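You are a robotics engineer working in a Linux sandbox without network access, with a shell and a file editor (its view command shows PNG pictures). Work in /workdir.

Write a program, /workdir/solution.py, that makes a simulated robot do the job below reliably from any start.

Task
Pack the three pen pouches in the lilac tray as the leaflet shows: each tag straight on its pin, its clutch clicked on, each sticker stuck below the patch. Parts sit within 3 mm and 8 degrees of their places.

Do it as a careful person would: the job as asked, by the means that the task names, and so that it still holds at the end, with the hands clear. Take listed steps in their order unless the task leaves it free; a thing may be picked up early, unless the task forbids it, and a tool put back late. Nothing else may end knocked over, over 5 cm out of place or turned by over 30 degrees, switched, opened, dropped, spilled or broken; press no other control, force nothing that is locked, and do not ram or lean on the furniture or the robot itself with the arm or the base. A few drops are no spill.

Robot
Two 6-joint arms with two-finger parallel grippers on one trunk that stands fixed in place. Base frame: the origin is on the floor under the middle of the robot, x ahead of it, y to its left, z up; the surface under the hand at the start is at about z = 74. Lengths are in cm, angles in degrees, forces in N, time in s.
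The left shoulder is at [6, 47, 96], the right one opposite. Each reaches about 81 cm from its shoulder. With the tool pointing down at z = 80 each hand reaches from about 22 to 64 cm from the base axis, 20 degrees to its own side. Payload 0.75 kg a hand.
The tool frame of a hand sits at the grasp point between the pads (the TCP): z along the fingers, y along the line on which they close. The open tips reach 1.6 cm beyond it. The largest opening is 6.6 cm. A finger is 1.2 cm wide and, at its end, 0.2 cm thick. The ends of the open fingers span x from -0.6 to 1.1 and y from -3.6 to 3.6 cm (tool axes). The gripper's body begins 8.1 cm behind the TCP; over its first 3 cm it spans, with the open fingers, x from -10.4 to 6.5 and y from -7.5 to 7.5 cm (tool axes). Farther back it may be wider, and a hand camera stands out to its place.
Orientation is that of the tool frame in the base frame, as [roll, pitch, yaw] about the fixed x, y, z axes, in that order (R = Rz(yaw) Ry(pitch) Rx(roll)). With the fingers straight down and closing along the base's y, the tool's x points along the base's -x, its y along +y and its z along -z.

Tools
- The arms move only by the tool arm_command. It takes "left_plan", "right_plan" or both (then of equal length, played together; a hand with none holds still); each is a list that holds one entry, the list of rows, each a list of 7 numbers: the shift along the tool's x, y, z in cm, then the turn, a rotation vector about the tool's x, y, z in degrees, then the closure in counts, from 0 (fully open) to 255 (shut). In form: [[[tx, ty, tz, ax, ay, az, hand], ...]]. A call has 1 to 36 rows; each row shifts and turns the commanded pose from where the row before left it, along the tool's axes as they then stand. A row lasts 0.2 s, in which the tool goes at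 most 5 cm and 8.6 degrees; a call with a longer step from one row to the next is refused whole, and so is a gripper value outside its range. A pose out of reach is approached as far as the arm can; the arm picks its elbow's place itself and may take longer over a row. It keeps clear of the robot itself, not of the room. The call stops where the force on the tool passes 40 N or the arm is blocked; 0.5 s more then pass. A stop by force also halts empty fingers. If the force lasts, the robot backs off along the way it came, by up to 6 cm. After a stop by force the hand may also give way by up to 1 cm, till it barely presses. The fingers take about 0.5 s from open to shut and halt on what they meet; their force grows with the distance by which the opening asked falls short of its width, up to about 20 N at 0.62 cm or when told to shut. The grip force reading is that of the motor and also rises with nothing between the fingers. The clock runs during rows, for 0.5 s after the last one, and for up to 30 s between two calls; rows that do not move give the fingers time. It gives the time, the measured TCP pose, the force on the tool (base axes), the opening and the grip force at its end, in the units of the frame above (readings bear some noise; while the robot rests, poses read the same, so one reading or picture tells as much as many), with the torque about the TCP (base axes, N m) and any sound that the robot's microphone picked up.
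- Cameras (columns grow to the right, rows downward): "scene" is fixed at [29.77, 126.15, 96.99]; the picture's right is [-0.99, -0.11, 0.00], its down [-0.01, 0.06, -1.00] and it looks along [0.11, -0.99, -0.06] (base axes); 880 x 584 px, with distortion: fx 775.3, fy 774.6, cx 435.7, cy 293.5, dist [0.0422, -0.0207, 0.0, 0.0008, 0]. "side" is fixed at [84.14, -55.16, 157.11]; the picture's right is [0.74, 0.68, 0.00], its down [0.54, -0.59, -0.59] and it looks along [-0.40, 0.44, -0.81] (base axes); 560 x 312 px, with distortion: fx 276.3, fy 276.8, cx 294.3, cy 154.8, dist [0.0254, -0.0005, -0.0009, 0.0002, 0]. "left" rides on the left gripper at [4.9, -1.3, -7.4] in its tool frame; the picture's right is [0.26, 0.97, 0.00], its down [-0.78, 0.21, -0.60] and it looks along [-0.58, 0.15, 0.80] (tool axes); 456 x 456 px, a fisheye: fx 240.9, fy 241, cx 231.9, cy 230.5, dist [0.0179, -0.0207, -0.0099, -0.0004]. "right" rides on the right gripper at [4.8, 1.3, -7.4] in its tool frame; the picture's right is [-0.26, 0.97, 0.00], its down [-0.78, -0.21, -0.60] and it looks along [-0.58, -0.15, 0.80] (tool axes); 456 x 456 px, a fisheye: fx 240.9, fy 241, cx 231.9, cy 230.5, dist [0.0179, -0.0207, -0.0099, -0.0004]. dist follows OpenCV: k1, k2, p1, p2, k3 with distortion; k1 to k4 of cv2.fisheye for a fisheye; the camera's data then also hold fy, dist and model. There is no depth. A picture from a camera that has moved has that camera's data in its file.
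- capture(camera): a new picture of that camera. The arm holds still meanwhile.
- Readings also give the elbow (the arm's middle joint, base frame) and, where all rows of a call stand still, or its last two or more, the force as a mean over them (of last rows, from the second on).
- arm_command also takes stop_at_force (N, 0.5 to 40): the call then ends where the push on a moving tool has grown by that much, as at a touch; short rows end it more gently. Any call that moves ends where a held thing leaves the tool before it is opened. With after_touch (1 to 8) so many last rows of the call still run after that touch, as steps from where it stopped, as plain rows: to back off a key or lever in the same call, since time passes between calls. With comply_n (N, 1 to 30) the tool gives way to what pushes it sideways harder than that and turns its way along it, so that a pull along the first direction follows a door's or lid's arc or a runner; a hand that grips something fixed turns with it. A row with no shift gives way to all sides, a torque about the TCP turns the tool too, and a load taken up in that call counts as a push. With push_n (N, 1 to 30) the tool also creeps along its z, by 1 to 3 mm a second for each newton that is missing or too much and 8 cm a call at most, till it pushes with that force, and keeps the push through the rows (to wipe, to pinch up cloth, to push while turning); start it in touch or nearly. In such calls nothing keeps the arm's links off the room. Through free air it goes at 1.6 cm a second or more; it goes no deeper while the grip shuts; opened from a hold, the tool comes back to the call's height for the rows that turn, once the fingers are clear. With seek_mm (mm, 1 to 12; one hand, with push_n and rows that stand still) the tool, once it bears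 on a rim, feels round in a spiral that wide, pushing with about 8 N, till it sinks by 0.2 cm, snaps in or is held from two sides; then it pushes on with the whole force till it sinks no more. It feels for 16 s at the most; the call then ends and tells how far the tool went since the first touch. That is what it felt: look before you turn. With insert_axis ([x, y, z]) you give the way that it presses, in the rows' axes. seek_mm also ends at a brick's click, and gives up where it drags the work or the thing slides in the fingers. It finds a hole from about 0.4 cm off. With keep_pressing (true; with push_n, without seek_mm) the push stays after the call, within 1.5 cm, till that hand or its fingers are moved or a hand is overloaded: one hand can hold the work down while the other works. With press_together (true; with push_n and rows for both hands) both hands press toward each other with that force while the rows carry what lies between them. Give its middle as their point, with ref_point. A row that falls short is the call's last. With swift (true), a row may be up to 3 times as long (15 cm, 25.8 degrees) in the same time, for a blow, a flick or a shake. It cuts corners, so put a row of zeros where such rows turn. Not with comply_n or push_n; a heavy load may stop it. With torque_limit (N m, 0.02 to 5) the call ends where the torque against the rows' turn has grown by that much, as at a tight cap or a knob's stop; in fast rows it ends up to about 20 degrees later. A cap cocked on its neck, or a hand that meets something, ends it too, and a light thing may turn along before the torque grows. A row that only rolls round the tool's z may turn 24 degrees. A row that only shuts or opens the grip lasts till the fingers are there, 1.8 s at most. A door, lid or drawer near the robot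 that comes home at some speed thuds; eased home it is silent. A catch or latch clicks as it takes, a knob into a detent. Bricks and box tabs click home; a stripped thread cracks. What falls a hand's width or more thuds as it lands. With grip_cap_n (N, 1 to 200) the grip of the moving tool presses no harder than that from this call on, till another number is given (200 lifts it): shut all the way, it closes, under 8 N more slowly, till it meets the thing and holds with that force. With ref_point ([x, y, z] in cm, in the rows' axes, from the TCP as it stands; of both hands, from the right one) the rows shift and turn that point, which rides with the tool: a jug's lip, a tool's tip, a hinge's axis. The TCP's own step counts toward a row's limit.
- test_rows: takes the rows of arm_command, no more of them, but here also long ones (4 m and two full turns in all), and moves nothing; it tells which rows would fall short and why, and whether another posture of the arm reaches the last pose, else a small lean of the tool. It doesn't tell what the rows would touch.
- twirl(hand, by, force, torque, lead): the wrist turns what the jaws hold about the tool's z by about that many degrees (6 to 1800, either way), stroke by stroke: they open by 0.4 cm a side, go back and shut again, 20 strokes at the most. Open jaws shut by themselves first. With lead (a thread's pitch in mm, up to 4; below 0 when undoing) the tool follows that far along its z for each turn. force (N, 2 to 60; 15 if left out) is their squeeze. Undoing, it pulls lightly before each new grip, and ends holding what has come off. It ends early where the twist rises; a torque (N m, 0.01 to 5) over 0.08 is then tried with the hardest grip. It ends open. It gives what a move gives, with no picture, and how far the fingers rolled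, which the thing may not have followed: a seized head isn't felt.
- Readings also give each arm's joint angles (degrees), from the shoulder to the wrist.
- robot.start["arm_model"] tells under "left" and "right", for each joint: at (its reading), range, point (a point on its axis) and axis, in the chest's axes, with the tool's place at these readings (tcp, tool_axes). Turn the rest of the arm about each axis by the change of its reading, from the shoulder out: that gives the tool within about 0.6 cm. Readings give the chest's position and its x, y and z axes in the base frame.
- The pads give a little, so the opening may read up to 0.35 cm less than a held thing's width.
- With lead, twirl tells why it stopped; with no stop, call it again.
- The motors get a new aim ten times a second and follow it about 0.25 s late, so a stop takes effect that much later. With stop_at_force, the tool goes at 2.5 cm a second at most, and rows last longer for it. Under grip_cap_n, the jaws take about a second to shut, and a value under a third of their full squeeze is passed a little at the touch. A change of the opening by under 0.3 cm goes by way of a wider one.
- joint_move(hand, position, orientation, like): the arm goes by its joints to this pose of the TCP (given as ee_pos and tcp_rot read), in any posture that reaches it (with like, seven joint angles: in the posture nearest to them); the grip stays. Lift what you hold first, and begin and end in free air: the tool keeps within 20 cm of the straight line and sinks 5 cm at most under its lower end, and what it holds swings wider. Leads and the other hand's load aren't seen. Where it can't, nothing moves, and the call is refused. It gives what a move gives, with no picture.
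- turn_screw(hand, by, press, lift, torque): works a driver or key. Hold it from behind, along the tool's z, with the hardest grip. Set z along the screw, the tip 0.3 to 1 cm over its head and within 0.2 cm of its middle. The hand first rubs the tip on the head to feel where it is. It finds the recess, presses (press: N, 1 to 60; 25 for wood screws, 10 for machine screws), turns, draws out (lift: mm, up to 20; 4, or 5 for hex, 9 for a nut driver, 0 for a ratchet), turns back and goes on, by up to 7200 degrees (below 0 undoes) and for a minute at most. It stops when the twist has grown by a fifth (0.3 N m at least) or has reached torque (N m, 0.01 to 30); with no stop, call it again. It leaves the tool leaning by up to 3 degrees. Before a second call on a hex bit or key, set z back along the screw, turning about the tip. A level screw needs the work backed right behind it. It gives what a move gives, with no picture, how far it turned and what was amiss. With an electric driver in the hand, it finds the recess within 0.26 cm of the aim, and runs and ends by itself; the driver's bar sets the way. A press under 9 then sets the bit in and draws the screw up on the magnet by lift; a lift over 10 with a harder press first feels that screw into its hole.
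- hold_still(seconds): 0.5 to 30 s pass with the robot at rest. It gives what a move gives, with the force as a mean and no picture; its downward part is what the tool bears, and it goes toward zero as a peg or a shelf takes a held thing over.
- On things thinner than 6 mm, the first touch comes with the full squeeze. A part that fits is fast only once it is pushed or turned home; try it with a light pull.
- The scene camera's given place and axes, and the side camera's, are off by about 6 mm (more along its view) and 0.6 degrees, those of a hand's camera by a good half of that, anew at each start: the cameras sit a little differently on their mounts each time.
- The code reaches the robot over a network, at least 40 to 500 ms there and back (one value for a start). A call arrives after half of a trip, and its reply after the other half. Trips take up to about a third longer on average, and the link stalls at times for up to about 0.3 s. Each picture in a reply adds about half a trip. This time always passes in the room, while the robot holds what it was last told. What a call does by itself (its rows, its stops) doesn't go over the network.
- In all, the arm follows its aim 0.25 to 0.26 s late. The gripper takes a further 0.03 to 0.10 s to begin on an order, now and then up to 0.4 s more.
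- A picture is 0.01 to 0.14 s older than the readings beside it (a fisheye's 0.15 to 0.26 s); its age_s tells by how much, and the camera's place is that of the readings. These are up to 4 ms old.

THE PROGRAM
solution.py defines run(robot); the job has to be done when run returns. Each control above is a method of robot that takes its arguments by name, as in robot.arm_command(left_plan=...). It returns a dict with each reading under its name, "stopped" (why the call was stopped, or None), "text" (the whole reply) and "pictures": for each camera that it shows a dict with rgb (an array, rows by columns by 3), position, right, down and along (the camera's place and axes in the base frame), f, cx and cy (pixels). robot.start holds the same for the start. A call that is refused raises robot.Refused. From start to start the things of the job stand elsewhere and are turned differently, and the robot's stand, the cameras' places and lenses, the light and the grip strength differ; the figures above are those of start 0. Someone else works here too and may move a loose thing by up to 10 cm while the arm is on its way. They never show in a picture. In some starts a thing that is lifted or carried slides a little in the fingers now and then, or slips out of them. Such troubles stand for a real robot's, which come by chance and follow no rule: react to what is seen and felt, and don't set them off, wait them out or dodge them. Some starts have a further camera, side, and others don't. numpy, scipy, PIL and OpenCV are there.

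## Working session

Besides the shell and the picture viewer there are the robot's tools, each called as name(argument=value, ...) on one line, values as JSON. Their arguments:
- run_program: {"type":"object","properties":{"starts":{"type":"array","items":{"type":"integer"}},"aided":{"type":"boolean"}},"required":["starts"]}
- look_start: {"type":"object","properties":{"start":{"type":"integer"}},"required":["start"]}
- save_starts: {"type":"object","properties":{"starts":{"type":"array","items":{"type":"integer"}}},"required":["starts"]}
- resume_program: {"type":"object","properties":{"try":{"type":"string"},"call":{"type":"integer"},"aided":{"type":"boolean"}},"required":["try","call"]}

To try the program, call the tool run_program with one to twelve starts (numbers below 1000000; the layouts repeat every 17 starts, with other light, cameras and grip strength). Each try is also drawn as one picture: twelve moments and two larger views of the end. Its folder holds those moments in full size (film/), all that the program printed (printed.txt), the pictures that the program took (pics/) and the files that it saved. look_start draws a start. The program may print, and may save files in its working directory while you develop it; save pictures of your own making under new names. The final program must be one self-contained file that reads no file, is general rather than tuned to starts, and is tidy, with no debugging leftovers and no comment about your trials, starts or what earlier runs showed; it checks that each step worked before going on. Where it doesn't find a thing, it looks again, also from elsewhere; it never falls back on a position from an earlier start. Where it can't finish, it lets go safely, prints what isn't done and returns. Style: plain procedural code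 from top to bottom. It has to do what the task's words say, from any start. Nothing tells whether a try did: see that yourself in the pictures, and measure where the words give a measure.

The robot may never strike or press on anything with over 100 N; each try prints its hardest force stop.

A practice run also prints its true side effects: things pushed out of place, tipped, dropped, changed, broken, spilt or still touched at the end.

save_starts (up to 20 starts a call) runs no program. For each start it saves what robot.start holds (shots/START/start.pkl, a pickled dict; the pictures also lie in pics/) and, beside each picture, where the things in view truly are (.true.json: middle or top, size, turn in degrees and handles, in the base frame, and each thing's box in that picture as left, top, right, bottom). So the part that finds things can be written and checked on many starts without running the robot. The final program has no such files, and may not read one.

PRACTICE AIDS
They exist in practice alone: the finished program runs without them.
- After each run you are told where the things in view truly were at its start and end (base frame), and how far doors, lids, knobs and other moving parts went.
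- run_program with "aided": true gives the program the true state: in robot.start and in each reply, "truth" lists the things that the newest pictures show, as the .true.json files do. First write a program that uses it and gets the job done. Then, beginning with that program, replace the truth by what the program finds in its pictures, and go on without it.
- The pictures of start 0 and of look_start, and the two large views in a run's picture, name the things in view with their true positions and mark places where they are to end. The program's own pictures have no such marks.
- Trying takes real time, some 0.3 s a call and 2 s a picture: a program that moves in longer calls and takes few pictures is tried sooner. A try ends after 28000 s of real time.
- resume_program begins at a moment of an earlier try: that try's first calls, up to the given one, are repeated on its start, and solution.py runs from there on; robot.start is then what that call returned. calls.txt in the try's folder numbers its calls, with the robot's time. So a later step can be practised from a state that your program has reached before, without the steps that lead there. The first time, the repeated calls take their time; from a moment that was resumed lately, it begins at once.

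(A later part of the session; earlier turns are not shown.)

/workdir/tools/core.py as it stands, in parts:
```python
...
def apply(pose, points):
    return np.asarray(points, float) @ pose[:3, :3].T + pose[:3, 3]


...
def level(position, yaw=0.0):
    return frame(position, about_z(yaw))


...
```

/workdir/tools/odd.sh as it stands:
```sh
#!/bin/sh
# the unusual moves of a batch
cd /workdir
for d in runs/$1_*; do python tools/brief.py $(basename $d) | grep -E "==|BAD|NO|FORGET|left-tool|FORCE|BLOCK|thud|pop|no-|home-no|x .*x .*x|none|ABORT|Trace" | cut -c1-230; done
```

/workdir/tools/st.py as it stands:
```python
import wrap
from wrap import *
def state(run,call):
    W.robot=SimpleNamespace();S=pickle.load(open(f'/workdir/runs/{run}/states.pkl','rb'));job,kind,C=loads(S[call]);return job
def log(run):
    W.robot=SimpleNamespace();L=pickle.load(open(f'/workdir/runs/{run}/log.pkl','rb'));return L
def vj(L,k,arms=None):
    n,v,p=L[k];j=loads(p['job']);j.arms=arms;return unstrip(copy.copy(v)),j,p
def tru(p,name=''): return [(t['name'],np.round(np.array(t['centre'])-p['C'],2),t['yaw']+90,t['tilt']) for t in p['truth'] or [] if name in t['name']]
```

```bash
cd /workdir && grep "CHECK.*sticker" runs/061_start242/trace.txt runs/064_start1013/trace.txt | cut -c1-170; cat tools/t55.py tools/t56.py | head -70; grep -h "CHECK.*sticker" runs/06[134]_*/trace.txt | wc -l
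```

```text
runs/061_start242/trace.txt:476  CHECK v68 sticker black True (0.10,-0.14,-0.07 y0 t0) T(-4.9,8.0,2.1 y0 t0)
runs/061_start242/trace.txt:523  CHECK v72 sticker blue True (-0.20,0.06,-0.05 y-0 t0) T(-5.1,0.3,2.1 y0 t0)
runs/061_start242/trace.txt:567  CHECK v76 sticker red True (-0.04,0.02,-0.03 y-1 t0) T(-4.9,-7.8,2.1 y-1 t0)
runs/061_start242/trace.txt:578  CHECK v80 sticker red True (0.01,0.06,-0.17 y-2 t0) T(-4.9,-7.8,2.1 y-1 t0)
runs/061_start242/trace.txt:580  CHECK v81 sticker blue True (-0.15,0.09,-0.13 y-0 t0) T(-5.0,0.3,2.1 y0 t0)
runs/061_start242/trace.txt:583  CHECK v82 sticker black False (0.14,-0.21,-0.20 y0 t0) T(-4.8,8.1,2.1 y0 t0)
runs/061_start242/trace.txt:652  CHECK v88 sticker black True (-0.09,0.10,-0.06 y0 t0) T(-4.8,8.1,2.1 y0 t0)
runs/064_start1013/trace.txt:420  CHECK v66 sticker black False (0.07,0.25,-0.08 y2 t0) T(-4.9,8.4,2.1 y2 t0)
runs/064_start1013/trace.txt:459  CHECK v70 sticker black True (0.07,0.01,-0.04 y-1 t0) T(-4.8,8.2,2.2 y0 t0)
runs/064_start1013/trace.txt:500  CHECK v74 sticker blue True (-0.03,0.01,-0.06 y-0 t0) T(-4.9,0.1,2.1 y0 t0)
runs/064_start1013/trace.txt:540  CHECK v78 sticker red True (-0.01,0.21,-0.04 y-1 t0) T(-5.0,-7.7,2.1 y0 t0)
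runs/064_start1013/trace.txt:549  CHECK v82 sticker red True (-0.01,0.23,-0.06 y-1 t0) T(-5.0,-7.7,2.1 y0 t0)
runs/064_start1013/trace.txt:551  CHECK v83 sticker blue True (-0.05,0.03,-0.02 y-0 t0) T(-4.9,0.2,2.1 y0 t0)
runs/064_start1013/trace.txt:553  CHECK v84 sticker black True (0.05,0.01,-0.02 y-0 t0) T(-4.7,8.3,2.2 y0 t0)
# sticker placements: radial/lateral drift and force by phase
import pickle,sys,re,glob,numpy as np
E=[]
for d in sorted(sum((glob.glob('../runs/'+a+'_*') for a in sys.argv[2:]),[])):
    R=pickle.load(open(d+'/replies.pkl','rb'));lines=open(d+'/trace.txt').read().split('\n');kind=None
    for i,l in enumerate(lines):
        w=l.split()
        if len(w)>3 and w[1]=='MOVE': kind=w[2];mv=w
        if len(w)>3 and w[1]=='lowered' and w[2]=='True' and kind=='sticker' and mv[-2][0] in 'br':
            n=int(w[0]);h=int([x for x in lines[:i] if ' home ' in x][-1].split()[0])
            if n not in R: continue
            r=R[n];hand=r['hand']
            q=r[hand+'_joint angles'];a=np.radians(q[0]*(1 if hand=='right' else -1));rad=np.array([np.cos(a),np.sin(a),0]);lat=np.array([-rad[1],rad[0],0])
            res=np.array([float(x) for x in re.findall(r'-?\d+\.?\d*',l.split('[')[1])]);goal=R[n]['tip']-res
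            ch=next((x for x in lines[i:] if 'CHECK' in x),None)
            if ch is None: continue
            e=np.array([float(x) for x in re.findall(r'-?\d+\.?\d*',ch.split('(')[1])][:3]);E.append((q[3],e@rad,e@lat,np.hypot(*e[:2])))
            F=lambda k:R[k].get(hand+'_mean force',R[k][hand+'_wrist_force'])[2]
            ks=[k for k in range(h,n+3) if k in R]
            if q[3]<float(sys.argv[1]):
              print(d[-3:],n,hand[0],f'el{q[3]:.0f}',' '.join(('*' if 'bear_down' in R[k]['who'] else '')+f"{(R[k]['tip']-goal)@rad*100:.0f}/{(R[k]['tip']-goal)[2]*100:.0f}/{F(k):.0f}" for k in ks[:-1]),f"| lat {res@lat*100:.0f} {(R[ks[-2]]['tip']-goal)@lat*100:.0f} rise {(R[ks[-1]]['tip']-goal)@lat*100:.0f} | err r{e@rad*100:.0f} l{e@lat*100:.0f}")
              h2=int([x for x in lines[i:] if ' home ' in x][0].split()[0]);ks=[k for k in range(h2,int(ch.split()[0])) if k in R and ({'sink_to','bear_down'}&set(R[k]['who']))]
              if ks: print('      press',' '.join(('*' if 'bear_down' in R[k]['who'] else '')+f"{(R[k]['tip']-R[h2]['tip'])@rad*100:.0f}/{(R[k]['tip']-goal)[2]*100:.0f}/{F(k):.0f}" for k in ks))
E=np.array(E)
for lo,hi in((0,55),(55,180)):
    s=E[(E[:,0]>=lo)&(E[:,0]<hi)]*100
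    if len(s): print(lo,hi,len(s),f'r {s[:,1].mean():.0f}±{s[:,1].std():.0f} l {s[:,2].mean():.0f}±{s[:,2].std():.0f} size {s[:,3].mean():.0f} max {s[:,3].max():.0f}')
# measured sticker offsets against the truth
from st import *
import re,glob,sys
rows=[]
for d in sorted(sum((glob.glob('../runs/'+a+'_*') for a in sys.argv[1:]),[])):
    L=log(d.split('/')[-1]);last={}
    for l in open(d+'/trace.txt'):
        w=l.split()
        if len(w)>5 and w[1]=='CHECK' and w[3]=='sticker':
            T=L[int(w[2][1:])][2]['truth'];e=np.array([float(x) for x in re.findall(r'-?\d+\.?\d*',l.split('(')[1])][:2])
            p=[t for t in T if t['name'].startswith(w[4]+' pen pouch')];s=[t for t in T if 'sticker' in t['name']]
            if not p or not s: continue
            p=p[0];P=level(p['centre'],(p['yaw']+90)*DEG);x=min((apply(inverse(P),t['centre'])[:2]-(-5.1,0) for t in s),key=np.linalg.norm)
            rows.append((*e,*x));last.setdefault(w[4],[]).append((e,x,w[5]))
    for c,v in last.items():
        if np.hypot(*v[-1][1])>0.21: print(d[-12:],c,[(np.round(e,2).tolist(),np.round(x,2).tolist()) for e,x,ok in v[-2:]])
r=np.array(rows);d=r[:,2:]-r[:,:2];print(len(r),'truth-measured',d.mean(0).round(3),d.std(0).round(3),'truth',r[:,2:].mean(0).round(3),r[:,2:].std(0).round(3))
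204
```

```bash
cd /workdir && for f in runs/05[1-9]_* runs/06[134]_*; do grep -H "!!.*\(left\|thud\|stopped\)" $f/trace.txt 2>/dev/null | sed 's#runs/##; s#/trace.txt##' | cut -c1-150; done; cd tools; cat > t64.py <<'E'
"""things that were moved by someone else: where to"""
from st import *
import glob,os,sys
for d in sorted(glob.glob('/workdir/runs/*/log.pkl')):
    run=os.path.basename(os.path.dirname(d))
    if run[:3]<'041': continue
    L=log(run);prev=None
    for k,(n,v,p) in enumerate(L):
        if not p.get('truth') or p.get('C') is None: continue
        cur=[t for t in tru(p) if any(s in t[0] for s in('pouch','tray','board'))]
        if prev:
            for t in cur:
                o=[u for u in prev if u[0]==t[0]]
                if o and np.linalg.norm((o[0][1]-t[1])[:2])>1.5 and n not in('deliver','lies_true') and pn not in('deliver','lies_true') and (pn!='find_again' or n=='find_again'):
                    gaps=[]
                    for u in cur:
                        if 'pouch' in u[0] and u[0]!=t[0] and 'pouch' in t[0]:
                            a,b=(apply(level(x[1],x[2]*DEG),POUCH_HULL)[:,:2] for x in(t,u))
                            ca,cb=(np.float32(cv2.convexHull(np.float32(z))) for z in(a,b))
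                            gaps.append(round(min(min(-cv2.pointPolygonTest(cb,tuple(map(float,q)),True) for q in a),min(-cv2.pointPolygonTest(ca,tuple(map(float,q)),True) for q in b)),1))
                    print(run,k,pn,n,t[0],o[0][1],round(o[0][2]),'>',t[1],round(t[2]),t[3],gaps)
        prev,pn=cur,n
E
python t64.py
```

```text
051_start105:207   !! stopped in row 8 (left hand): the held thing left the tool; the commanded p None ['travel', 'go', 'follow']
051_start105:580   !! stopped in row 8 (right hand): the held thing left the tool; the commanded  thud ['travel', 'go', 'follow']
051_start113:448   !!  thud ['carry_out', 'deliver', 'set_fingers']
053_start205:205   !!  thud ['travel', 'go', 'follow']
053_start206:148   !! stopped in row 19 (left hand): the held thing left the tool; the commanded  None ['travel', 'go', 'follow']
053_start207:218   !!  thud ['travel', 'go', 'follow']
053_start209:18   !! stopped in row 8 (right hand): the force on the tool passed its limit at 40 None ['travel', 'go', 'follow']
053_start209:20   !! stopped in row 7 (right hand): the arm was blocked; the commanded pose is n None ['travel', 'go', 'follow']
053_start209:22   !! stopped in row 8 (right hand): the arm was blocked; the commanded pose is n None ['travel', 'go', 'follow']
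053_start209:24   !! stopped in row 8 (right hand): the arm was blocked; the commanded pose is n None ['travel', 'go', 'follow']
053_start209:57   !! stopped in row 9 (right hand): the arm was blocked (hand on the other arm); None ['travel', 'go', 'follow']
053_start209:59   !! stopped in row 3 (right hand): the force on the tool passed its limit at 40 None ['travel', 'go', 'follow']
053_start209:61   !! stopped in row 6 (right hand): the arm was blocked (hand on the other arm); None ['travel', 'go', 'follow']
053_start209:63   !! stopped in row 6 (right hand): the arm was blocked (hand on the other arm); None ['travel', 'go', 'follow']
053_start209:65   !! stopped in row 4 (right hand): the force on the tool passed its limit at 40 None ['travel', 'go', 'follow']
053_start209:81   !! stopped in row 5 (right hand): the arm was blocked (hand on the other arm); None ['travel', 'go', 'follow']
053_start209:83   !! stopped in row 6 (right hand): the arm was blocked (hand on the other arm); None ['travel', 'go', 'follow']
053_start209:85   !! stopped in row 3 (right hand): the force on the tool passed its limit at 40 None ['travel', 'go', 'follow']
053_start209:87   !! stopped in row 4 (right hand): the force on the tool passed its limit at 40 None ['travel', 'go', 'follow']
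053_start209:89   !! stopped in row 4 (right hand): the force on the tool passed its limit at 40 None ['travel', 'go', 'follow']
053_start209:94   !! stopped in row 8 (right hand): the force on the tool passed its limit at 40 None ['g', 'home_in', 'slide']
053_start209:112   !! stopped in row 6 (right hand): the arm was blocked (hand on the other arm); None ['travel', 'go', 'follow']
053_start209:114   !! stopped in row 3 (right hand): the force on the tool passed its limit at 40 None ['travel', 'go', 'follow']
053_start209:116   !! stopped in row 3 (right hand): the force on the tool passed its limit at 40 None ['travel', 'go', 'follow']
053_start209:118   !! stopped in row 3 (right hand): the force on the tool passed its limit at 40 None ['travel', 'go', 'follow']
053_start209:120   !! stopped in row 3 (right hand): the force on the tool passed its limit at 40 None ['travel', 'go', 'follow']
053_start209:124   !! stopped in row 23 (left hand): the force on the tool passed its limit at 40 None ['g', 'home_in', 'slide']
053_start209:143   !! stopped in row 4 (right hand): the force on the tool passed its limit at 45 None ['travel', 'go', 'follow']
053_start209:145   !! stopped in row 4 (right hand): the force on the tool passed its limit at 40 None ['travel', 'go', 'follow']
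053_start209:147   !! stopped in row 4 (right hand): the force on the tool passed its limit at 40 None ['travel', 'go', 'follow']
053_start209:149   !! stopped in row 3 (right hand): the force on the tool passed its limit at 40 None ['travel', 'go', 'follow']
053_start209:151   !! stopped in row 4 (right hand): the force on the tool passed its limit at 40 None ['travel', 'go', 'follow']
053_start209:152   !! stopped in row 3 (right hand): the force on the tool passed its limit at 40 None ['travel', 'go', 'follow']
053_start209:156   !! stopped in row 23 (left hand): the arm was blocked (hand on the other arm); None ['g', 'home_in', 'slide']
053_start209:174   !! stopped in row 5 (right hand): the force on the tool passed its limit at 40 None ['travel', 'go', 'follow']
053_start209:176   !! stopped in row 7 (right hand): the force on the tool passed its limit at 40 None ['travel', 'go', 'follow']
053_start209:178   !! stopped in row 4 (right hand): the force on the tool passed its limit at 40 None ['travel', 'go', 'follow']
053_start209:180   !! stopped in row 4 (right hand): the force on the tool passed its limit at 40 None ['travel', 'go', 'follow']
053_start209:182   !! stopped in row 4 (right hand): the force on the tool passed its limit at 40 None ['travel', 'go', 'follow']
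053_start209:183   !! stopped in row 1 (right hand): the force on the tool passed its limit at 40 None ['travel', 'go', 'follow']
053_start209:187   !! stopped in row 19 (left hand): the force on the tool passed its limit at 40 None ['g', 'home_in', 'slide']
053_start209:209   !! stopped in row 3 (right hand): the force on the tool passed its limit at 40 None ['travel', 'go', 'follow']
053_start209:211   !! stopped in row 4 (right hand): the force on the tool passed its limit at 40 None ['travel', 'go', 'follow']
053_start209:213   !! stopped in row 4 (right hand): the force on the tool passed its limit at 40 None ['travel', 'go', 'follow']
053_start209:227   !! stopped in row 11 (right hand): the force on the tool passed its limit at 4 None ['travel', 'go', 'follow']
053_start209:242   !! stopped in row 2 (right hand): the force on the tool passed its limit at 40 None ['travel', 'go', 'follow']
053_start209:244   !! stopped in row 6 (right hand): the arm was blocked; the commanded pose is n None ['travel', 'go', 'follow']
053_start209:246   !! stopped in row 6 (right hand): the arm was blocked; the commanded pose is n None ['travel', 'go', 'follow']
053_start209:248   !! stopped in row 3 (right hand): the force on the tool passed its limit at 40 None ['travel', 'go', 'follow']
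053_start209:250   !! stopped in row 4 (right hand): the force on the tool passed its limit at 40 None ['travel', 'go', 'follow']
053_start209:360   !! stopped in row 6 (left hand): the force on the tool passed its limit at 40  None ['travel', 'go', 'follow']
053_start209:362   !! stopped in row 5 (left hand): the force on the tool passed its limit at 40  None ['travel', 'go', 'follow']
053_start209:540   !! stopped in row 5 (left hand): the force on the tool passed its limit at 40  None ['rise', 'go', 'follow']
053_start209:557   !! stopped in row 4 (left hand): the force on the tool passed its limit at 40  None ['travel', 'go', 'follow']
053_start209:770   !! stopped in row 8 (right hand): the force on the tool passed its limit at 40 None ['travel', 'go', 'follow']
053_start209:772   !! stopped in row 7 (right hand): the arm was blocked (hand on the other arm); None ['travel', 'go', 'follow']
053_start209:774   !! stopped in row 3 (right hand): the force on the tool passed its limit at 40 None ['travel', 'go', 'follow']
053_start209:776   !! stopped in row 3 (right hand): the force on the tool passed its limit at 40 None ['travel', 'go', 'follow']
053_start209:799   !! stopped in row 10 (left hand): the force on the tool passed its limit at 40 None ['travel', 'go', 'follow']
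053_start209:800   !! stopped in row 5 (right hand): the arm was blocked; the commanded pose is n None ['travel', 'go', 'follow']
053_start209:802   !! stopped in row 6 (right hand): the arm was blocked (hand on the other arm); None ['travel', 'go', 'follow']
053_start209:804   !! stopped in row 6 (right hand): the arm was blocked (hand on the other arm); None ['travel', 'go', 'follow']
053_start209:806   !! stopped in row 5 (right hand): the force on the tool passed its limit at 40 None ['travel', 'go', 'follow']
053_start209:808   !! stopped in row 6 (right hand): the arm was blocked; the commanded pose is n None ['travel', 'go', 'follow']
053_start209:809   !! stopped in row 1 (right hand): the force on the tool passed its limit at 40 None ['travel', 'go', 'follow']
053_start209:842   !! stopped in row 4 (left hand): the force on the tool passed its limit at 40  None ['travel', 'go', 'follow']
053_start209:905   !! stopped in row 5 (left hand): the force on the tool passed its limit at 40  None ['travel', 'go', 'follow']
055_start218:95   !! stopped in row 9 (right hand): the held thing left the tool; the commanded  None ['travel', 'go', 'follow']
056_start221:141   !! stopped in row 9 (left hand): the held thing left the tool; the commanded p None ['travel', 'go', 'follow']
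061_start232:93   !! stopped in row 9 (left hand): the held thing left the tool; the commanded p None ['travel', 'go', 'follow']
061_start235:122   !! stopped in row 11 (right hand): the held thing left the tool; the commanded None ['pick', 'rise', 'follow']
063_start1005:589   !! stopped in row 8 (left hand): the held thing left the tool; the commanded p None ['travel', 'go', 'follow']
063_start1008:464   !! stopped in row 15 (right hand): the held thing left the tool; the commanded thud ['travel', 'go', 'follow']
063_start1012:58   !! stopped in row 22 (right hand): the force on the tool passed its limit at 4 None ['travel', 'go', 'follow']
063_start1012:441   !! stopped in row 9 (right hand): the held thing left the tool; the commanded  None ['travel', 'go', 'follow']
051_start113 38 check find_again black pen pouch [-1.2 26.5  0.5] 2 > [-1.8 20.3  0.5] 13 0 [13.8, 21.9]
053_start204 36 check find_again black pen pouch [-1.2 26.5  0.5] 2 > [-0.9 34.3  0.5] 8 0 [28.3, 36.3]
053_start205 34 check find_again black pen pouch [ 3.4 28.   0.5] -17 > [-2.7 20.6  0.5] -11 0 [14.3, 22.3]
055_start210 30 check find_again red pen pouch [-0.1 42.   0.2] -59 > [ 5.7 47.  -0.1] -73 3 [10.2, 36.1]
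055_start211 26 search find_again red pen pouch [ 2.8 48.  -0.4] 2 > [ 9.4 54.9 -0.4] 2 0 [22.9, 31.5]
055_start214 32 check find_again black pen pouch [ 8.9 46.9 -0.4] -5 > [ 3.2 52.7 -0.4] -6 0 [46.9, 55.0]
056_start205 26 search find_again red pen pouch [ 0.1 40.5  0.3] 157 > [ 3.2 45.9 -0.4] 159 0 [11.4, 20.7]
056_start224 34 check find_again black pen pouch [-1.2 26.5  0.5] 2 > [-3.8 18.   0.5] 8 0 [12.4, 20.2]
064_start1024 33 check find_again blue pen pouch [-0.8 18.   0.5] -1 > [-1.6 21.   0.5] -6 0 [2.4, 23.1]
```

run_program(starts=[20025,20026,20027,20028,20029,20030,20031,20032,20033,20034,20035,20036], aided=true)

```text
start 20025: the program ran to its end; ended at 1373 s after 543 calls; force stops 0; side effects: none; picture: runs/065_start20025/film.png
truly, at the start (base frame, cm): black pen pouch middle [36.1, 18.1, 77.0], turned -174.0 degrees; small hang tag middle [35.9, -31.5, 76.2], turned -87.0 degrees; domed sticker middle [35.9, -46.1, 76.3], turned -90.0 degrees; blue pen pouch middle [42.5, 5.5, 77.0], turned -91.0 degrees; small hang tag middle [42.5, -31.5, 76.2], turned -94.0 degrees; domed sticker middle [42.5, -46.1, 76.3], turned -90.0 degrees; red pen pouch middle [47.4, 28.1, 76.8], turned -12.0 degrees; small hang tag middle [49.1, -31.5, 76.2], turned -88.0 degrees; domed sticker middle [49.1, -46.1, 76.3], turned -90.0 degrees; pin clutch middle [58.1, -17.5, 74.6], turned -150.0 degrees; pin clutch middle [31.1, -57.0, 74.6], turned -156.0 degrees; pin clutch middle [51.0, -26.9, 75.5], turned -92.0 degrees; lilac packing tray middle [43.3, -12.5, 75.7], turned -90.0 degrees; green work board middle [42.5, -12.5, 75.0], turned -90.0 degrees
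truly, at the end (base frame, cm): black pen pouch middle [43.4, -4.3, 77.4], turned -90.0 degrees; small hang tag middle [48.4, -20.4, 78.6], turned -87.0 degrees; domed sticker middle [38.2, -4.3, 78.6], turned -91.0 degrees; blue pen pouch middle [43.6, -12.3, 77.4], turned -90.0 degrees; small hang tag middle [48.4, -4.5, 78.6], turned -85.0 degrees; domed sticker middle [38.3, -20.7, 78.6], turned -90.0 degrees; red pen pouch middle [43.4, -20.5, 77.4], turned -89.0 degrees; small hang tag middle [48.5, -12.4, 78.6], turned -87.0 degrees; domed sticker middle [38.4, -12.3, 78.6], turned -90.0 degrees; pin clutch middle [49.8, -12.3, 79.3], turned -105.0 degrees; pin clutch middle [49.7, -20.4, 79.3], turned 160.0 degrees; pin clutch middle [49.7, -4.3, 79.3], turned -123.0 degrees; green work board middle [42.5, -12.5, 75.0], turned -90.0 degrees; lilac packing tray middle [43.4, -12.5, 75.7], turned -90.0 degrees
calls 543 views 86 real 1047 cpu 44 home 12

start 20026: the program ran to its end; ended at 1240 s after 515 calls; force stops 0; side effects: none; picture: runs/065_start20026/film.png
truly, at the start (base frame, cm): black pen pouch middle [42.1, 14.0, 77.0], turned -88.0 degrees; small hang tag middle [35.9, -31.5, 76.2], turned -87.0 degrees; domed sticker middle [35.9, -46.1, 76.3], turned -90.0 degrees; blue pen pouch middle [42.5, 5.5, 77.0], turned -91.0 degrees; small hang tag middle [42.5, -31.5, 76.2], turned -94.0 degrees; domed sticker middle [42.5, -46.1, 76.3], turned -90.0 degrees; red pen pouch middle [47.0, 30.0, 76.1], turned -83.0 degrees; small hang tag middle [49.1, -31.5, 76.2], turned -88.0 degrees; domed sticker middle [49.1, -46.1, 76.3], turned -90.0 degrees; pin clutch middle [45.8, -39.8, 75.5], turned 151.0 degrees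; pin clutch middle [31.9, -47.5, 75.5], turned 128.0 degrees; pin clutch middle [59.0, -52.7, 74.6], turned -105.0 degrees; lilac packing tray middle [43.3, -12.5, 75.7], turned -90.0 degrees; green work board middle [42.5, -12.5, 75.0], turned -90.0 degrees; tagging leaflet middle [76.0, -7.2, 87.3], turned -101.0 degrees
truly, at the end (base frame, cm): black pen pouch middle [43.7, -4.4, 77.4], turned -90.0 degrees; small hang tag middle [48.6, -20.4, 78.6], turned -89.0 degrees; domed sticker middle [38.4, -12.2, 78.6], turned -90.0 degrees; blue pen pouch middle [43.6, -12.2, 77.4], turned -90.0 degrees; small hang tag middle [48.6, -4.5, 78.6], turned -91.0 degrees; domed sticker middle [38.6, -4.4, 78.6], turned -90.0 degrees; red pen pouch middle [43.6, -20.4, 77.4], turned -90.0 degrees; small hang tag middle [48.6, -12.2, 78.6], turned -89.0 degrees; domed sticker middle [38.6, -20.4, 78.7], turned -90.0 degrees; pin clutch middle [49.9, -12.2, 79.3], turned -180.0 degrees; pin clutch middle [49.9, -20.3, 79.3], turned 145.0 degrees; pin clutch middle [49.9, -4.5, 79.3], turned -60.0 degrees; green work board middle [42.5, -12.5, 75.0], turned -90.0 degrees; lilac packing tray middle [43.5, -12.4, 75.7], turned -90.0 degrees
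calls 515 views 82 real 954 cpu 38 home 12

start 20027: the program ran to its end; ended at 1155 s after 500 calls; force stops 0; side effects: none; picture: runs/065_start20027/film.png
truly, at the start (base frame, cm): black pen pouch middle [51.7, 15.5, 77.0], turned -107.0 degrees; small hang tag middle [40.9, -31.5, 76.2], turned -87.0 degrees; domed sticker middle [40.9, -46.1, 76.3], turned -90.0 degrees; blue pen pouch middle [47.5, 5.5, 77.0], turned -91.0 degrees; small hang tag middle [47.5, -31.5, 76.2], turned -94.0 degrees; domed sticker middle [47.5, -46.1, 76.3], turned -90.0 degrees; red pen pouch middle [48.4, 28.0, 76.8], turned 67.0 degrees; small hang tag middle [54.1, -31.5, 76.2], turned -88.0 degrees; domed sticker middle [54.1, -46.1, 76.3], turned -90.0 degrees; pin clutch middle [31.5, -35.4, 74.6], turned 151.0 degrees; pin clutch middle [69.4, -32.6, 74.6], turned -175.0 degrees; pin clutch middle [33.7, -17.0, 74.6], turned 4.0 degrees; lilac packing tray middle [48.3, -12.5, 75.7], turned -90.0 degrees; green work board middle [47.5, -12.5, 75.0], turned -90.0 degrees
truly, at the end (base frame, cm): black pen pouch middle [48.6, -4.3, 77.4], turned -90.0 degrees; small hang tag middle [53.4, -20.5, 78.6], turned -87.0 degrees; domed sticker middle [43.4, -20.4, 78.6], turned -90.0 degrees; blue pen pouch middle [48.6, -12.3, 77.4], turned -90.0 degrees; small hang tag middle [53.6, -4.3, 78.6], turned -91.0 degrees; domed sticker middle [43.3, -12.4, 78.6], turned -90.0 degrees; red pen pouch middle [48.5, -20.4, 77.4], turned -90.0 degrees; small hang tag middle [53.5, -12.4, 78.6], turned -89.0 degrees; domed sticker middle [43.4, -4.4, 78.6], turned -91.0 degrees; pin clutch middle [54.8, -4.4, 79.3], turned -147.0 degrees
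calls 500 views 77 real 875 cpu 41 home 12

start 20028: the program ran to its end; ended at 1407 s after 628 calls; force stops 0; side effects: none; picture: runs/065_start20028/film.png
truly, at the start (base frame, cm): black pen pouch middle [42.0, 28.5, 77.0], turned 94.0 degrees; small hang tag middle [45.9, -16.5, 76.2], turned -87.0 degrees; domed sticker middle [45.9, -31.1, 76.3], turned -90.0 degrees; blue pen pouch middle [64.9, 27.9, 76.9], turned -78.0 degrees; small hang tag middle [52.5, -16.5, 76.2], turned -94.0 degrees; domed sticker middle [52.5, -31.1, 76.3], turned -90.0 degrees; red pen pouch middle [51.1, 45.1, 76.1], turned -84.0 degrees; small hang tag middle [59.1, -16.5, 76.2], turned -88.0 degrees; domed sticker middle [59.1, -31.1, 76.3], turned -90.0 degrees; pin clutch middle [34.7, -7.5, 74.6], turned 30.0 degrees; pin clutch middle [62.8, -22.6, 75.5], turned -77.0 degrees; lilac packing tray middle [53.3, 2.5, 75.7], turned -90.0 degrees; green work board middle [52.5, 2.5, 75.0], turned -90.0 degrees
truly, at the end (base frame, cm): black pen pouch middle [53.5, 10.7, 77.4], turned -90.0 degrees; small hang tag middle [58.5, -5.5, 78.6], turned -88.0 degrees; domed sticker middle [48.5, 2.9, 78.6], turned -90.0 degrees; blue pen pouch middle [53.6, 2.8, 77.4], turned -90.0 degrees; small hang tag middle [58.5, 10.7, 78.6], turned -93.0 degrees; domed sticker middle [48.3, -5.5, 78.6], turned -92.0 degrees; red pen pouch middle [53.5, -5.4, 77.4], turned -91.0 degrees; small hang tag middle [58.6, 2.8, 78.6], turned -93.0 degrees; domed sticker middle [48.4, 10.7, 78.6], turned -90.0 degrees; pin clutch middle [59.8, -5.5, 79.3], turned 120.0 degrees; pin clutch middle [59.8, 10.7, 79.3], turned 45.0 degrees; pin clutch middle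 [59.8, 2.8, 79.3], turned -32.0 degrees
calls 628 views 90 real 1071 cpu 38 home 12

start 20029: the program ran to its end; ended at 1252 s after 519 calls; force stops 0; side effects: none; picture: runs/065_start20029/film.png
truly, at the start (base frame, cm): black pen pouch middle [47.1, 24.0, 77.0], turned -88.0 degrees; small hang tag middle [40.9, -21.5, 76.2], turned -87.0 degrees; domed sticker middle [40.9, -36.1, 76.3], turned -90.0 degrees; blue pen pouch middle [47.5, 15.5, 77.0], turned -91.0 degrees; small hang tag middle [47.5, -21.5, 76.2], turned -94.0 degrees; domed sticker middle [47.5, -36.1, 76.3], turned -90.0 degrees; red pen pouch middle [40.0, 35.4, 77.0], turned 101.0 degrees; small hang tag middle [54.1, -21.5, 76.2], turned -88.0 degrees; domed sticker middle [54.1, -36.1, 76.3], turned -90.0 degrees; pin clutch middle [32.5, 11.2, 74.6], turned -103.0 degrees; pin clutch middle [35.7, -26.0, 75.5], turned 54.0 degrees; lilac packing tray middle [48.3, -2.5, 75.7], turned -90.0 degrees; green work board middle [47.5, -2.5, 75.0], turned -90.0 degrees
truly, at the end (base frame, cm): black pen pouch middle [48.6, 5.7, 77.4], turned -90.0 degrees; small hang tag middle [53.5, -10.5, 78.6], turned -93.0 degrees; domed sticker middle [43.4, -10.4, 78.6], turned -90.0 degrees; blue pen pouch middle [48.6, -2.3, 77.4], turned -90.0 degrees; small hang tag middle [53.5, -2.4, 78.6], turned -87.0 degrees; domed sticker middle [43.4, -2.4, 78.6], turned -89.0 degrees; red pen pouch middle [48.6, -10.5, 77.4], turned -90.0 degrees; small hang tag middle [53.6, 5.6, 78.6], turned -89.0 degrees; domed sticker middle [43.4, 5.6, 78.6], turned -89.0 degrees; pin clutch middle [54.8, 5.6, 79.3], turned -132.0 degrees; pin clutch middle [54.8, -10.5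, 79.3], turned 55.0 degrees; pin clutch middle [54.8, -2.3, 79.3], turned 125.0 degrees
calls 519 views 80 real 932 cpu 36 home 12

start 20030: the program ran to its end; ended at 1446 s after 653 calls; force stops 0; side effects: none; picture: runs/065_start20030/film.png
truly, at the start (base frame, cm): black pen pouch middle [49.5, 26.7, 77.0], turned 90.0 degrees; small hang tag middle [45.9, -21.5, 76.2], turned -87.0 degrees; domed sticker middle [45.9, -36.1, 76.3], turned -90.0 degrees; blue pen pouch middle [52.5, 15.5, 77.0], turned -91.0 degrees; small hang tag middle [52.5, -21.5, 76.2], turned -94.0 degrees; domed sticker middle [52.5, -36.1, 76.3], turned -90.0 degrees; red pen pouch middle [58.0, 35.5, 77.0], turned 96.0 degrees; small hang tag middle [59.1, -21.5, 76.2], turned -88.0 degrees; domed sticker middle [59.1, -36.1, 76.3], turned -90.0 degrees; pin clutch middle [37.0, -36.5, 74.6], turned -52.0 degrees; pin clutch middle [67.0, -16.2, 74.6], turned -14.0 degrees; pin clutch middle [48.3, -42.3, 74.6], turned -123.0 degrees; lilac packing tray middle [53.3, -2.5, 75.7], turned -90.0 degrees; green work board middle [52.5, -2.5, 75.0], turned -90.0 degrees
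truly, at the end (base frame, cm): black pen pouch middle [53.7, 5.7, 77.4], turned -91.0 degrees; small hang tag middle [58.6, -10.4, 78.6], turned -85.0 degrees; domed sticker middle [48.6, -10.5, 78.6], turned -91.0 degrees; blue pen pouch middle [53.7, -2.2, 77.4], turned -90.0 degrees; small hang tag middle [58.6, 5.7, 78.6], turned -92.0 degrees; domed sticker middle [48.6, -2.3, 78.6], turned -90.0 degrees; red pen pouch middle [53.7, -10.3, 77.4], turned -90.0 degrees; small hang tag middle [58.6, -2.3, 78.6], turned -91.0 degrees; domed sticker middle [48.5, 5.7, 78.6], turned -89.0 degrees; pin clutch middle [59.9, -2.2, 79.3], turned -127.0 degrees; pin clutch middle [59.9, 5.6, 79.3], turned -15.0 degrees; pin clutch middle [59.9, -10.3, 79.3], turned -154.0 degrees
calls 653 views 89 real 1118 cpu 49 home 12

start 20031: the program ran to its end; ended at 1463 s after 625 calls; force stops 0; side effects: none; picture: runs/065_start20031/film.png
truly, at the start (base frame, cm): black pen pouch middle [32.4, 28.8, 77.0], turned -86.0 degrees; small hang tag middle [35.9, -16.5, 76.2], turned -87.0 degrees; domed sticker middle [35.9, -31.1, 76.3], turned -90.0 degrees; blue pen pouch middle [42.5, 20.5, 77.0], turned -91.0 degrees; small hang tag middle [42.5, -16.5, 76.2], turned -94.0 degrees; domed sticker middle [42.5, -31.1, 76.3], turned -90.0 degrees; red pen pouch middle [52.5, 35.9, 77.0], turned -96.0 degrees; small hang tag middle [49.1, -16.5, 76.2], turned -88.0 degrees; domed sticker middle [49.1, -31.1, 76.3], turned -90.0 degrees; pin clutch middle [50.9, -39.6, 74.6], turned -82.0 degrees; pin clutch middle [33.2, -45.7, 74.6], turned 136.0 degrees; pin clutch middle [27.8, -5.6, 74.6], turned 76.0 degrees; lilac packing tray middle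 [43.3, 2.5, 75.7], turned -90.0 degrees; green work board middle [42.5, 2.5, 75.0], turned -90.0 degrees
truly, at the end (base frame, cm): black pen pouch middle [43.6, 10.7, 77.4], turned -90.0 degrees; small hang tag middle [48.5, -5.3, 78.6], turned -88.0 degrees; domed sticker middle [38.4, -5.3, 78.6], turned -90.0 degrees; blue pen pouch middle [43.6, 2.7, 77.4], turned -91.0 degrees; small hang tag middle [48.5, 2.5, 78.6], turned -86.0 degrees; domed sticker middle [38.4, 2.6, 78.6], turned -91.0 degrees; red pen pouch middle [43.6, -5.3, 77.4], turned -90.0 degrees; small hang tag middle [48.5, 10.8, 78.6], turned 92.0 degrees; domed sticker middle [38.6, 10.7, 78.6], turned -90.0 degrees; pin clutch middle [49.8, 2.6, 79.3], turned -38.0 degrees; pin clutch middle [49.8, 10.8, 79.3], turned 4.0 degrees; pin clutch middle [49.8, -5.2, 79.3], turned -77.0 degrees
calls 625 views 90 real 1132 cpu 73 home 12

start 20032: the program ran to its end; ended at 1513 s after 642 calls; force stops 0; side effects: none; picture: runs/065_start20032/film.png
truly, at the start (base frame, cm): black pen pouch middle [43.1, 10.0, 77.0], turned 85.0 degrees; small hang tag middle [40.9, -36.5, 76.2], turned -87.0 degrees; domed sticker middle [40.9, -51.1, 76.3], turned -90.0 degrees; blue pen pouch middle [47.5, 0.5, 77.0], turned -91.0 degrees; small hang tag middle [47.5, -36.5, 76.2], turned -94.0 degrees; domed sticker middle [47.5, -51.1, 76.3], turned -90.0 degrees; red pen pouch middle [48.2, 24.5, 76.7], turned -149.0 degrees; small hang tag middle [54.1, -36.5, 76.2], turned -88.0 degrees; domed sticker middle [54.1, -51.1, 76.3], turned -90.0 degrees; pin clutch middle [30.5, -27.3, 74.6], turned 178.0 degrees; pin clutch middle [35.0, -62.3, 74.6], turned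 -118.0 degrees; pin clutch middle [69.0, -30.7, 74.6], turned -177.0 degrees; lilac packing tray middle [48.3, -17.5, 75.7], turned -90.0 degrees; green work board middle [47.5, -17.5, 75.0], turned -90.0 degrees
truly, at the end (base frame, cm): black pen pouch middle [48.7, -9.4, 77.4], turned -90.0 degrees; small hang tag middle [53.6, -25.3, 78.6], turned -87.0 degrees; domed sticker middle [43.5, -25.3, 78.7], turned -90.0 degrees; blue pen pouch middle [48.7, -17.4, 77.4], turned -90.0 degrees; small hang tag middle [53.6, -9.4, 78.6], turned -91.0 degrees; domed sticker middle [43.6, -17.3, 78.7], turned -89.0 degrees; red pen pouch middle [48.7, -25.3, 77.4], turned -90.0 degrees; small hang tag middle [53.6, -17.5, 78.6], turned -84.0 degrees; domed sticker middle [43.5, -9.4, 78.6], turned -90.0 degrees; pin clutch middle [54.9, -17.3, 79.3], turned 178.0 degrees; pin clutch middle [54.9, -25.3, 79.3], turned -161.0 degrees; pin clutch middle [54.9, -9.4, 79.3], turned -131.0 degrees; green work board middle [47.5, -17.5, 75.0], turned -90.0 degrees; lilac packing tray middle [48.5, -17.4, 75.7], turned -90.0 degrees
calls 642 views 94 real 1130 cpu 45 home 12

start 20033: the program ran to its end; ended at 1942 s after 763 calls; force stops 0; side effects: none; picture: runs/065_start20033/film.png
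truly, at the start (base frame, cm): black pen pouch middle [42.1, 19.0, 77.0], turned -88.0 degrees; small hang tag middle [35.9, -26.5, 76.2], turned -87.0 degrees; domed sticker middle [35.9, -41.1, 76.3], turned -90.0 degrees; blue pen pouch middle [42.5, 10.5, 77.0], turned -91.0 degrees; small hang tag middle [42.5, -26.5, 76.2], turned -94.0 degrees; domed sticker middle [42.5, -41.1, 76.3], turned -90.0 degrees; red pen pouch middle [46.1, 40.5, 76.1], turned -88.0 degrees; small hang tag middle [49.1, -26.5, 76.2], turned -88.0 degrees; domed sticker middle [49.1, -41.1, 76.3], turned -90.0 degrees; pin clutch middle [63.4, -45.3, 74.6], turned -66.0 degrees; pin clutch middle [57.6, -29.7, 74.6], turned -91.0 degrees; pin clutch middle [29.7, -27.2, 74.6], turned -85.0 degrees; lilac packing tray middle [43.3, -7.5, 75.7], turned -90.0 degrees; green work board middle [42.5, -7.5, 75.0], turned -90.0 degrees
truly, at the end (base frame, cm): black pen pouch middle [43.4, 0.6, 77.4], turned -91.0 degrees; small hang tag middle [48.3, -7.2, 78.6], turned -94.0 degrees; domed sticker middle [38.2, -7.4, 78.6], turned -90.0 degrees; blue pen pouch middle [43.4, -7.3, 77.4], turned -90.0 degrees; small hang tag middle [48.3, 0.5, 78.6], turned -89.0 degrees; domed sticker middle [38.3, 0.6, 78.6], turned -92.0 degrees; red pen pouch middle [43.3, -15.5, 77.4], turned -90.0 degrees; small hang tag middle [48.3, -15.6, 78.6], turned -89.0 degrees; domed sticker middle [60.9, -25.4, 74.1], turned 106.0 degrees; pin clutch middle [49.6, -7.3, 79.3], turned -19.0 degrees; pin clutch middle [49.6, 0.5, 79.3], turned -62.0 degrees; pin clutch middle [49.6, -15.6, 79.3], turned -40.0 degrees
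Not done: the red pouch's sticker isn't in its place.
calls 763 views 218 real 1473 cpu 247 home 11

start 20034: the program ran to its end; ended at 1253 s after 529 calls; force stops 0; side effects: none; picture: runs/065_start20034/film.png
truly, at the start (base frame, cm): black pen pouch middle [47.1, 24.0, 77.0], turned -88.0 degrees; small hang tag middle [40.9, -21.5, 76.2], turned -87.0 degrees; domed sticker middle [40.9, -36.1, 76.3], turned -90.0 degrees; blue pen pouch middle [47.5, 15.5, 77.0], turned -91.0 degrees; small hang tag middle [47.5, -21.5, 76.2], turned -94.0 degrees; domed sticker middle [47.5, -36.1, 76.3], turned -90.0 degrees; red pen pouch middle [50.4, 35.6, 77.0], turned 52.0 degrees; small hang tag middle [54.1, -21.5, 76.2], turned -88.0 degrees; domed sticker middle [54.1, -36.1, 76.3], turned -90.0 degrees; pin clutch middle [59.1, -19.5, 75.5], turned -68.0 degrees; pin clutch middle [31.6, -40.9, 74.6], turned 26.0 degrees; pin clutch middle [60.2, -33.0, 74.7], turned 113.0 degrees; lilac packing tray middle [48.3, -2.5, 75.7], turned -90.0 degrees; green work board middle [47.5, -2.5, 75.0], turned -90.0 degrees
truly, at the end (base frame, cm): black pen pouch middle [48.6, 5.5, 77.4], turned -90.0 degrees; small hang tag middle [53.4, -10.4, 78.6], turned -88.0 degrees; domed sticker middle [43.2, -10.6, 78.6], turned -89.0 degrees; blue pen pouch middle [48.6, -2.4, 77.4], turned -90.0 degrees; small hang tag middle [53.5, -2.4, 78.6], turned -90.0 degrees; domed sticker middle [43.4, -2.2, 78.6], turned -90.0 degrees; red pen pouch middle [48.4, -10.5, 77.4], turned -89.0 degrees; small hang tag middle [53.5, 5.5, 78.6], turned -89.0 degrees; domed sticker middle [43.5, 5.4, 78.7], turned -89.0 degrees; pin clutch middle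 [54.8, -2.4, 79.3], turned -55.0 degrees; pin clutch middle [54.8, 5.5, 79.3], turned -65.0 degrees; pin clutch middle [54.7, -10.4, 79.3], turned 159.0 degrees
calls 529 views 82 real 941 cpu 40 home 12

start 20035: the program ran to its end; ended at 1086 s after 485 calls; force stops 0; side effects: none; picture: runs/065_start20035/film.png
truly, at the start (base frame, cm): black pen pouch middle [42.1, 9.0, 77.0], turned -88.0 degrees; small hang tag middle [35.9, -36.5, 76.2], turned -87.0 degrees; domed sticker middle [35.9, -51.1, 76.3], turned -90.0 degrees; blue pen pouch middle [42.5, 0.5, 77.0], turned -91.0 degrees; small hang tag middle [42.5, -36.5, 76.2], turned -94.0 degrees; domed sticker middle [42.5, -51.1, 76.3], turned -90.0 degrees; red pen pouch middle [44.5, 22.5, 76.9], turned -14.0 degrees; small hang tag middle [49.1, -36.5, 76.2], turned -88.0 degrees; domed sticker middle [49.1, -51.1, 76.3], turned -90.0 degrees; pin clutch middle [54.3, -33.2, 75.5], turned 77.0 degrees; pin clutch middle [36.1, -62.6, 74.6], turned -14.0 degrees; pin clutch middle [26.7, -40.9, 74.6], turned -122.0 degrees; lilac packing tray middle [43.3, -17.5, 75.7], turned -90.0 degrees; green work board middle [42.5, -17.5, 75.0], turned -90.0 degrees
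truly, at the end (base frame, cm): black pen pouch middle [43.3, -9.4, 77.4], turned -90.0 degrees; small hang tag middle [48.3, -25.4, 78.6], turned -89.0 degrees; domed sticker middle [38.1, -25.6, 78.6], turned -90.0 degrees; blue pen pouch middle [43.3, -17.6, 77.4], turned -90.0 degrees; small hang tag middle [48.3, -9.4, 78.6], turned -87.0 degrees; domed sticker middle [38.1, -17.6, 78.6], turned -90.0 degrees; red pen pouch middle [43.4, -25.5, 77.4], turned -90.0 degrees; small hang tag middle [48.2, -17.6, 78.6], turned -86.0 degrees; domed sticker middle [38.3, -9.5, 78.6], turned -90.0 degrees; pin clutch middle [49.6, -9.4, 79.3], turned 108.0 degrees; pin clutch middle [49.6, -25.5, 79.3], turned -60.0 degrees; pin clutch middle [49.5, -17.5, 79.3], turned -107.0 degrees; green work board middle [42.5, -17.5, 75.0], turned -90.0 degrees; lilac packing tray middle [43.3, -17.5, 75.7], turned -90.0 degrees
calls 485 views 79 real 844 cpu 37 home 12

start 20036: the program ran to its end; ended at 1116 s after 508 calls; force stops 0; side effects: none; picture: runs/065_start20036/film.png
truly, at the start (base frame, cm): black pen pouch middle [52.2, 19.4, 76.1], turned -95.0 degrees; small hang tag middle [35.9, -46.5, 76.2], turned -87.0 degrees; domed sticker middle [35.9, -61.1, 76.3], turned -90.0 degrees; blue pen pouch middle [30.7, -4.8, 77.0], turned -55.0 degrees; small hang tag middle [42.5, -46.5, 76.2], turned -94.0 degrees; domed sticker middle [42.5, -61.1, 76.3], turned -90.0 degrees; red pen pouch middle [50.2, 0.8, 77.0], turned 117.0 degrees; small hang tag middle [49.1, -46.5, 76.2], turned -88.0 degrees; domed sticker middle [49.1, -61.1, 76.3], turned -90.0 degrees; pin clutch middle [28.0, -26.3, 74.6], turned 157.0 degrees;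 pin clutch middle [55.5, -56.4, 74.6], turned 23.0 degrees; pin clutch middle [41.9, -69.6, 74.6], turned -98.0 degrees; lilac packing tray middle [43.3, -27.5, 75.7], turned -90.0 degrees; green work board middle [42.5, -27.5, 75.0], turned -90.0 degrees
truly, at the end (base frame, cm): black pen pouch middle [43.5, -19.4, 77.4], turned -90.0 degrees; small hang tag middle [48.3, -35.6, 78.6], turned -91.0 degrees; domed sticker middle [38.3, -35.4, 78.6], turned -91.0 degrees; blue pen pouch middle [43.4, -27.4, 77.4], turned -91.0 degrees; small hang tag middle [48.4, -19.5, 78.6], turned -88.0 degrees; domed sticker middle [38.3, -27.3, 78.6], turned -90.0 degrees; red pen pouch middle [43.4, -35.5, 77.4], turned -91.0 degrees; small hang tag middle [48.3, -27.7, 78.6], turned -86.0 degrees; domed sticker middle [38.3, -19.4, 78.6], turned -89.0 degrees; pin clutch middle [49.7, -19.4, 79.3], turned 157.0 degrees; pin clutch middle [49.6, -27.5, 79.3], turned 68.0 degrees; pin clutch middle [49.7, -35.6, 79.3], turned -93.0 degrees; green work board middle [42.5, -27.5, 75.0], turned -90.0 degrees; lilac packing tray middle [43.4, -27.5, 75.7], turned -90.0 degrees
calls 508 views 82 real 847 cpu 42 home 12
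```

```bash
cd /workdir; sh tools/odd.sh 065; grep -n "tag" runs/065_start20031/trace.txt | grep "MOVE\|CHECK\|FORGET" | cut -c1-170; echo; awk '$1>=470' runs/065_start20033/trace.txt | head -50 | cut -c1-200
```

```text
== 065_start20025
107 pouch r (-0,17,1) y-1p30>blue y0p30 SEEN-NO PICK-NO 6.6
133 pouch l (-7,30,1) y-84p20>black y0p20 no-tray ok(-.03,-.06,.07 y0 t0)
373 sticker r (-0,-34,-0) y0p5>black y0p5 !left-toolthud@386 FORGET [search 392: 3]
== 065_start20026
382 sticker r (5,-33,-0) y-0p5>blue y-0p5 BAD(-.03,.41,-.04 y1 t0)
== 065_start20027
== 065_start20028
283 clutch r (9,-25,-0) y-0p45>blue y44p45 x x x !snap@354
453 sticker r (-0,-33,-0) y30p25>blue y29p25 BAD(-.02,.25,-.11 y-0 t0)
== 065_start20029
129 pouch l (-1,26,1) y2p10>black y-0p10 FORGET SEEN-NO PICK-NO 6.61
== 065_start20030
128 pouch l (-0,18,1) y-1p40>blue y0p40 !left-tool@138 PICK-NO 6.58
405 clutch r (-4,-39,-1) y60p20>red y46p20 PICK-NO 2.71
501 sticker r (-0,-33,-0) y-0p15>blue y-0p15 BAD(-.32,-.06,-.05 y-0 t0)
== 065_start20031
129 tag r (5,-19,-0) y51p45>black y51p45 !left-tool@142 FORGET [search 147: 3]
236 clutch l (-15,-8,-1) y-45p0>black y-46p0 SEEN-NO PICK-NO 2.65
240 clutch r (7,-42,-1) y105p45>black y44p45 SEEN-NO PICK-NO 2.71
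244 clutch r (-10,-48,-1) y150p45>black y44p45 x x x shift(0.3,-0.1,-0.1 y0 t4) !snap@311
== 065_start20032
80 pouch l (-0,42,1) y-59p20>stage y-0p20 !left-tool@92 FORGET [search 97: 3]
218 tag r (5,-18,-0) y51p5>blue y51p5 shift(-0.0,-0.0,0.0 y-1 t12) x shift(-0.0,-0.0,0.0 y-2 t15) home-no x x shift(-0.0,-0.0,-0.1 y-0 t5) ok(.05,-.01,-.06 y1 t0)
406 clutch r (-13,-44,-1) y90p-10>red y45p-10 x home-no x !snap@459
468 sticker r (5,-33,-0) y-0p5>black y-0p5 shift(0.0,-0.0,-0.1 y-6 t0) x shift(0.0,-0.0,-0.0 y-6 t0) !left-tool@499 home-no x FORGET [search 504: 3]
== 065_start20033
137 pouch l (-1,26,1) y1p10>black y0p10 FORGET SEEN-NO PICK-NO 6.6
333 sticker r (5,-33,-0) y-0p5>black y-0p5 !left-toolthud@346 FORGET [search 375: 2]
518 sticker none [search 544: 2]
544 sticker none [search 570: 2]
570 sticker none [search 596: 2]
596 sticker none [search 622: 2]
622 sticker none
658 sticker none [search 684: 2]
684 sticker none [search 710: 2]
710 sticker none [search 736: 2]
736 sticker none [search 762: 2]
762 sticker none
== 065_start20034
337 sticker r (5,-33,-0) y30p25>black y30p25 BAD(-.27,-.09,-.21 y1 t0)
== 065_start20035
== 065_start20036
230 clutch r (-1,-42,-1) y-0p0>black y46p0 SEEN-NO PICK-NO 2.69
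38:129 MOVE tag right 7 (5.88,-19.05,-0.16 y-0 t0) y51p45 > black y51p45
44:145  FORGET tag
46:147 MOVE tag right 9 (5.76,-23.56,-1.30 y73 t0) y124p45 > black y51p45
57:178  CHECK v41 tag black True (0.12,0.05,-0.03 y1 t0) T(4.9,7.9,2.1 y-180 t180)
58:178 MOVE tag right 3 (-0.78,-19.05,-0.18 y-6 t0) y45p25 > blue y50p25
69:207  CHECK v45 tag blue True (0.08,-0.01,-0.02 y4 t0) T(5.0,-0.1,2.1 y3 t0)
70:207 MOVE tag right 2 (-7.40,-19.07,-0.21 y2 t0) y53p10 > red y52p10
81:236  CHECK v49 tag red True (0.07,-0.03,-0.02 y3 t0) T(5.0,-7.9,2.1 y4 t0)
165:464  CHECK v69 tag red True (0.09,-0.04,-0.04 y3 t0) T(5.0,-8.0,2.1 y4 t0)
167:466  CHECK v70 tag blue True (0.10,-0.02,-0.03 y4 t0) T(5.2,0.0,2.1 y3 t0)
169:470  CHECK v71 tag black True (0.09,-0.07,-0.06 y1 t0) T(5.2,8.0,2.1 y-179 t180)
211:613  CHECK v84 tag red True (0.08,0.00,-0.06 y2 t0) T(5.2,-7.8,2.1 y2 t0)
213:615  CHECK v85 tag blue True (0.09,-0.07,-0.06 y5 t0) T(5.2,0.0,2.1 y4 t0)
215:618  CHECK v86 tag black True (0.05,0.01,-0.06 y2 t0) T(5.2,8.3,2.1 y-178 t180)

471  held v91 (0.01,-0.01,-0.01 y0 t0) (-5.28,-0.05,2.72 y-0 t0) T(-5.3,-0.1,2.6 y-1 t0)
475  lowered True [ 0.09 -0.01 -0.11] [-0.12  0.89  8.71]
483  home True [-0.05  0.04  0.11] 5c drag 3.4
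492  patch (0.08,0.15,2.04 y-0 t0)
492  CHECK v92 sticker blue True (-0.03,-0.06,-0.02 y-0 t0) T(-5.1,0.1,2.1 y0 t0)
518 search s(-5,8) s(-5,0)
518 MOVE sticker none
544 search s(-5,8) s(-5,0)
544 MOVE sticker none
570 search s(-5,8) s(-5,0)
570 MOVE sticker none
596 search s(-5,8) s(-5,0)
596 MOVE sticker none
622 search s(-5,8) s(-5,0)
622 MOVE sticker none
622 MOVE review none
625  patch (0.05,-8.01,1.97 y-0 t0)
625  CHECK v153 tag red True (0.03,-0.04,-0.06 y1 t0) T(5.0,-8.1,2.1 y1 t0)
627  patch (0.07,0.18,2.02 y0 t0)
627  CHECK v154 tag blue True (0.04,0.18,-0.04 y-5 t0) T(5.0,0.3,2.1 y-4 t0)
629  patch (0.06,8.10,2.02 y-1 t0)
629  CHECK v155 tag black True (0.04,-0.04,-0.05 y1 t0) T(5.0,8.0,2.1 y1 t0)
631  patch (0.06,0.16,2.07 y-0 t0)
631  CHECK v156 sticker blue True (-0.02,-0.04,-0.09 y-0 t0) T(-5.1,0.1,2.1 y0 t0)
633  patch (0.04,8.05,2.10 y-1 t0)
633  CHECK v157 sticker black True (0.07,0.00,-0.12 y-1 t0) T(-5.0,8.1,2.1 y-2 t0)
658 search s(-5,8) s(-5,0)
658 MOVE sticker none
684 search s(-5,8) s(-5,0)
684 MOVE sticker none
710 search s(-5,8) s(-5,0)
710 MOVE sticker none
736 search s(-5,8) s(-5,0)
736 MOVE sticker none
762 search s(-5,8) s(-5,0)
762 MOVE sticker none
```

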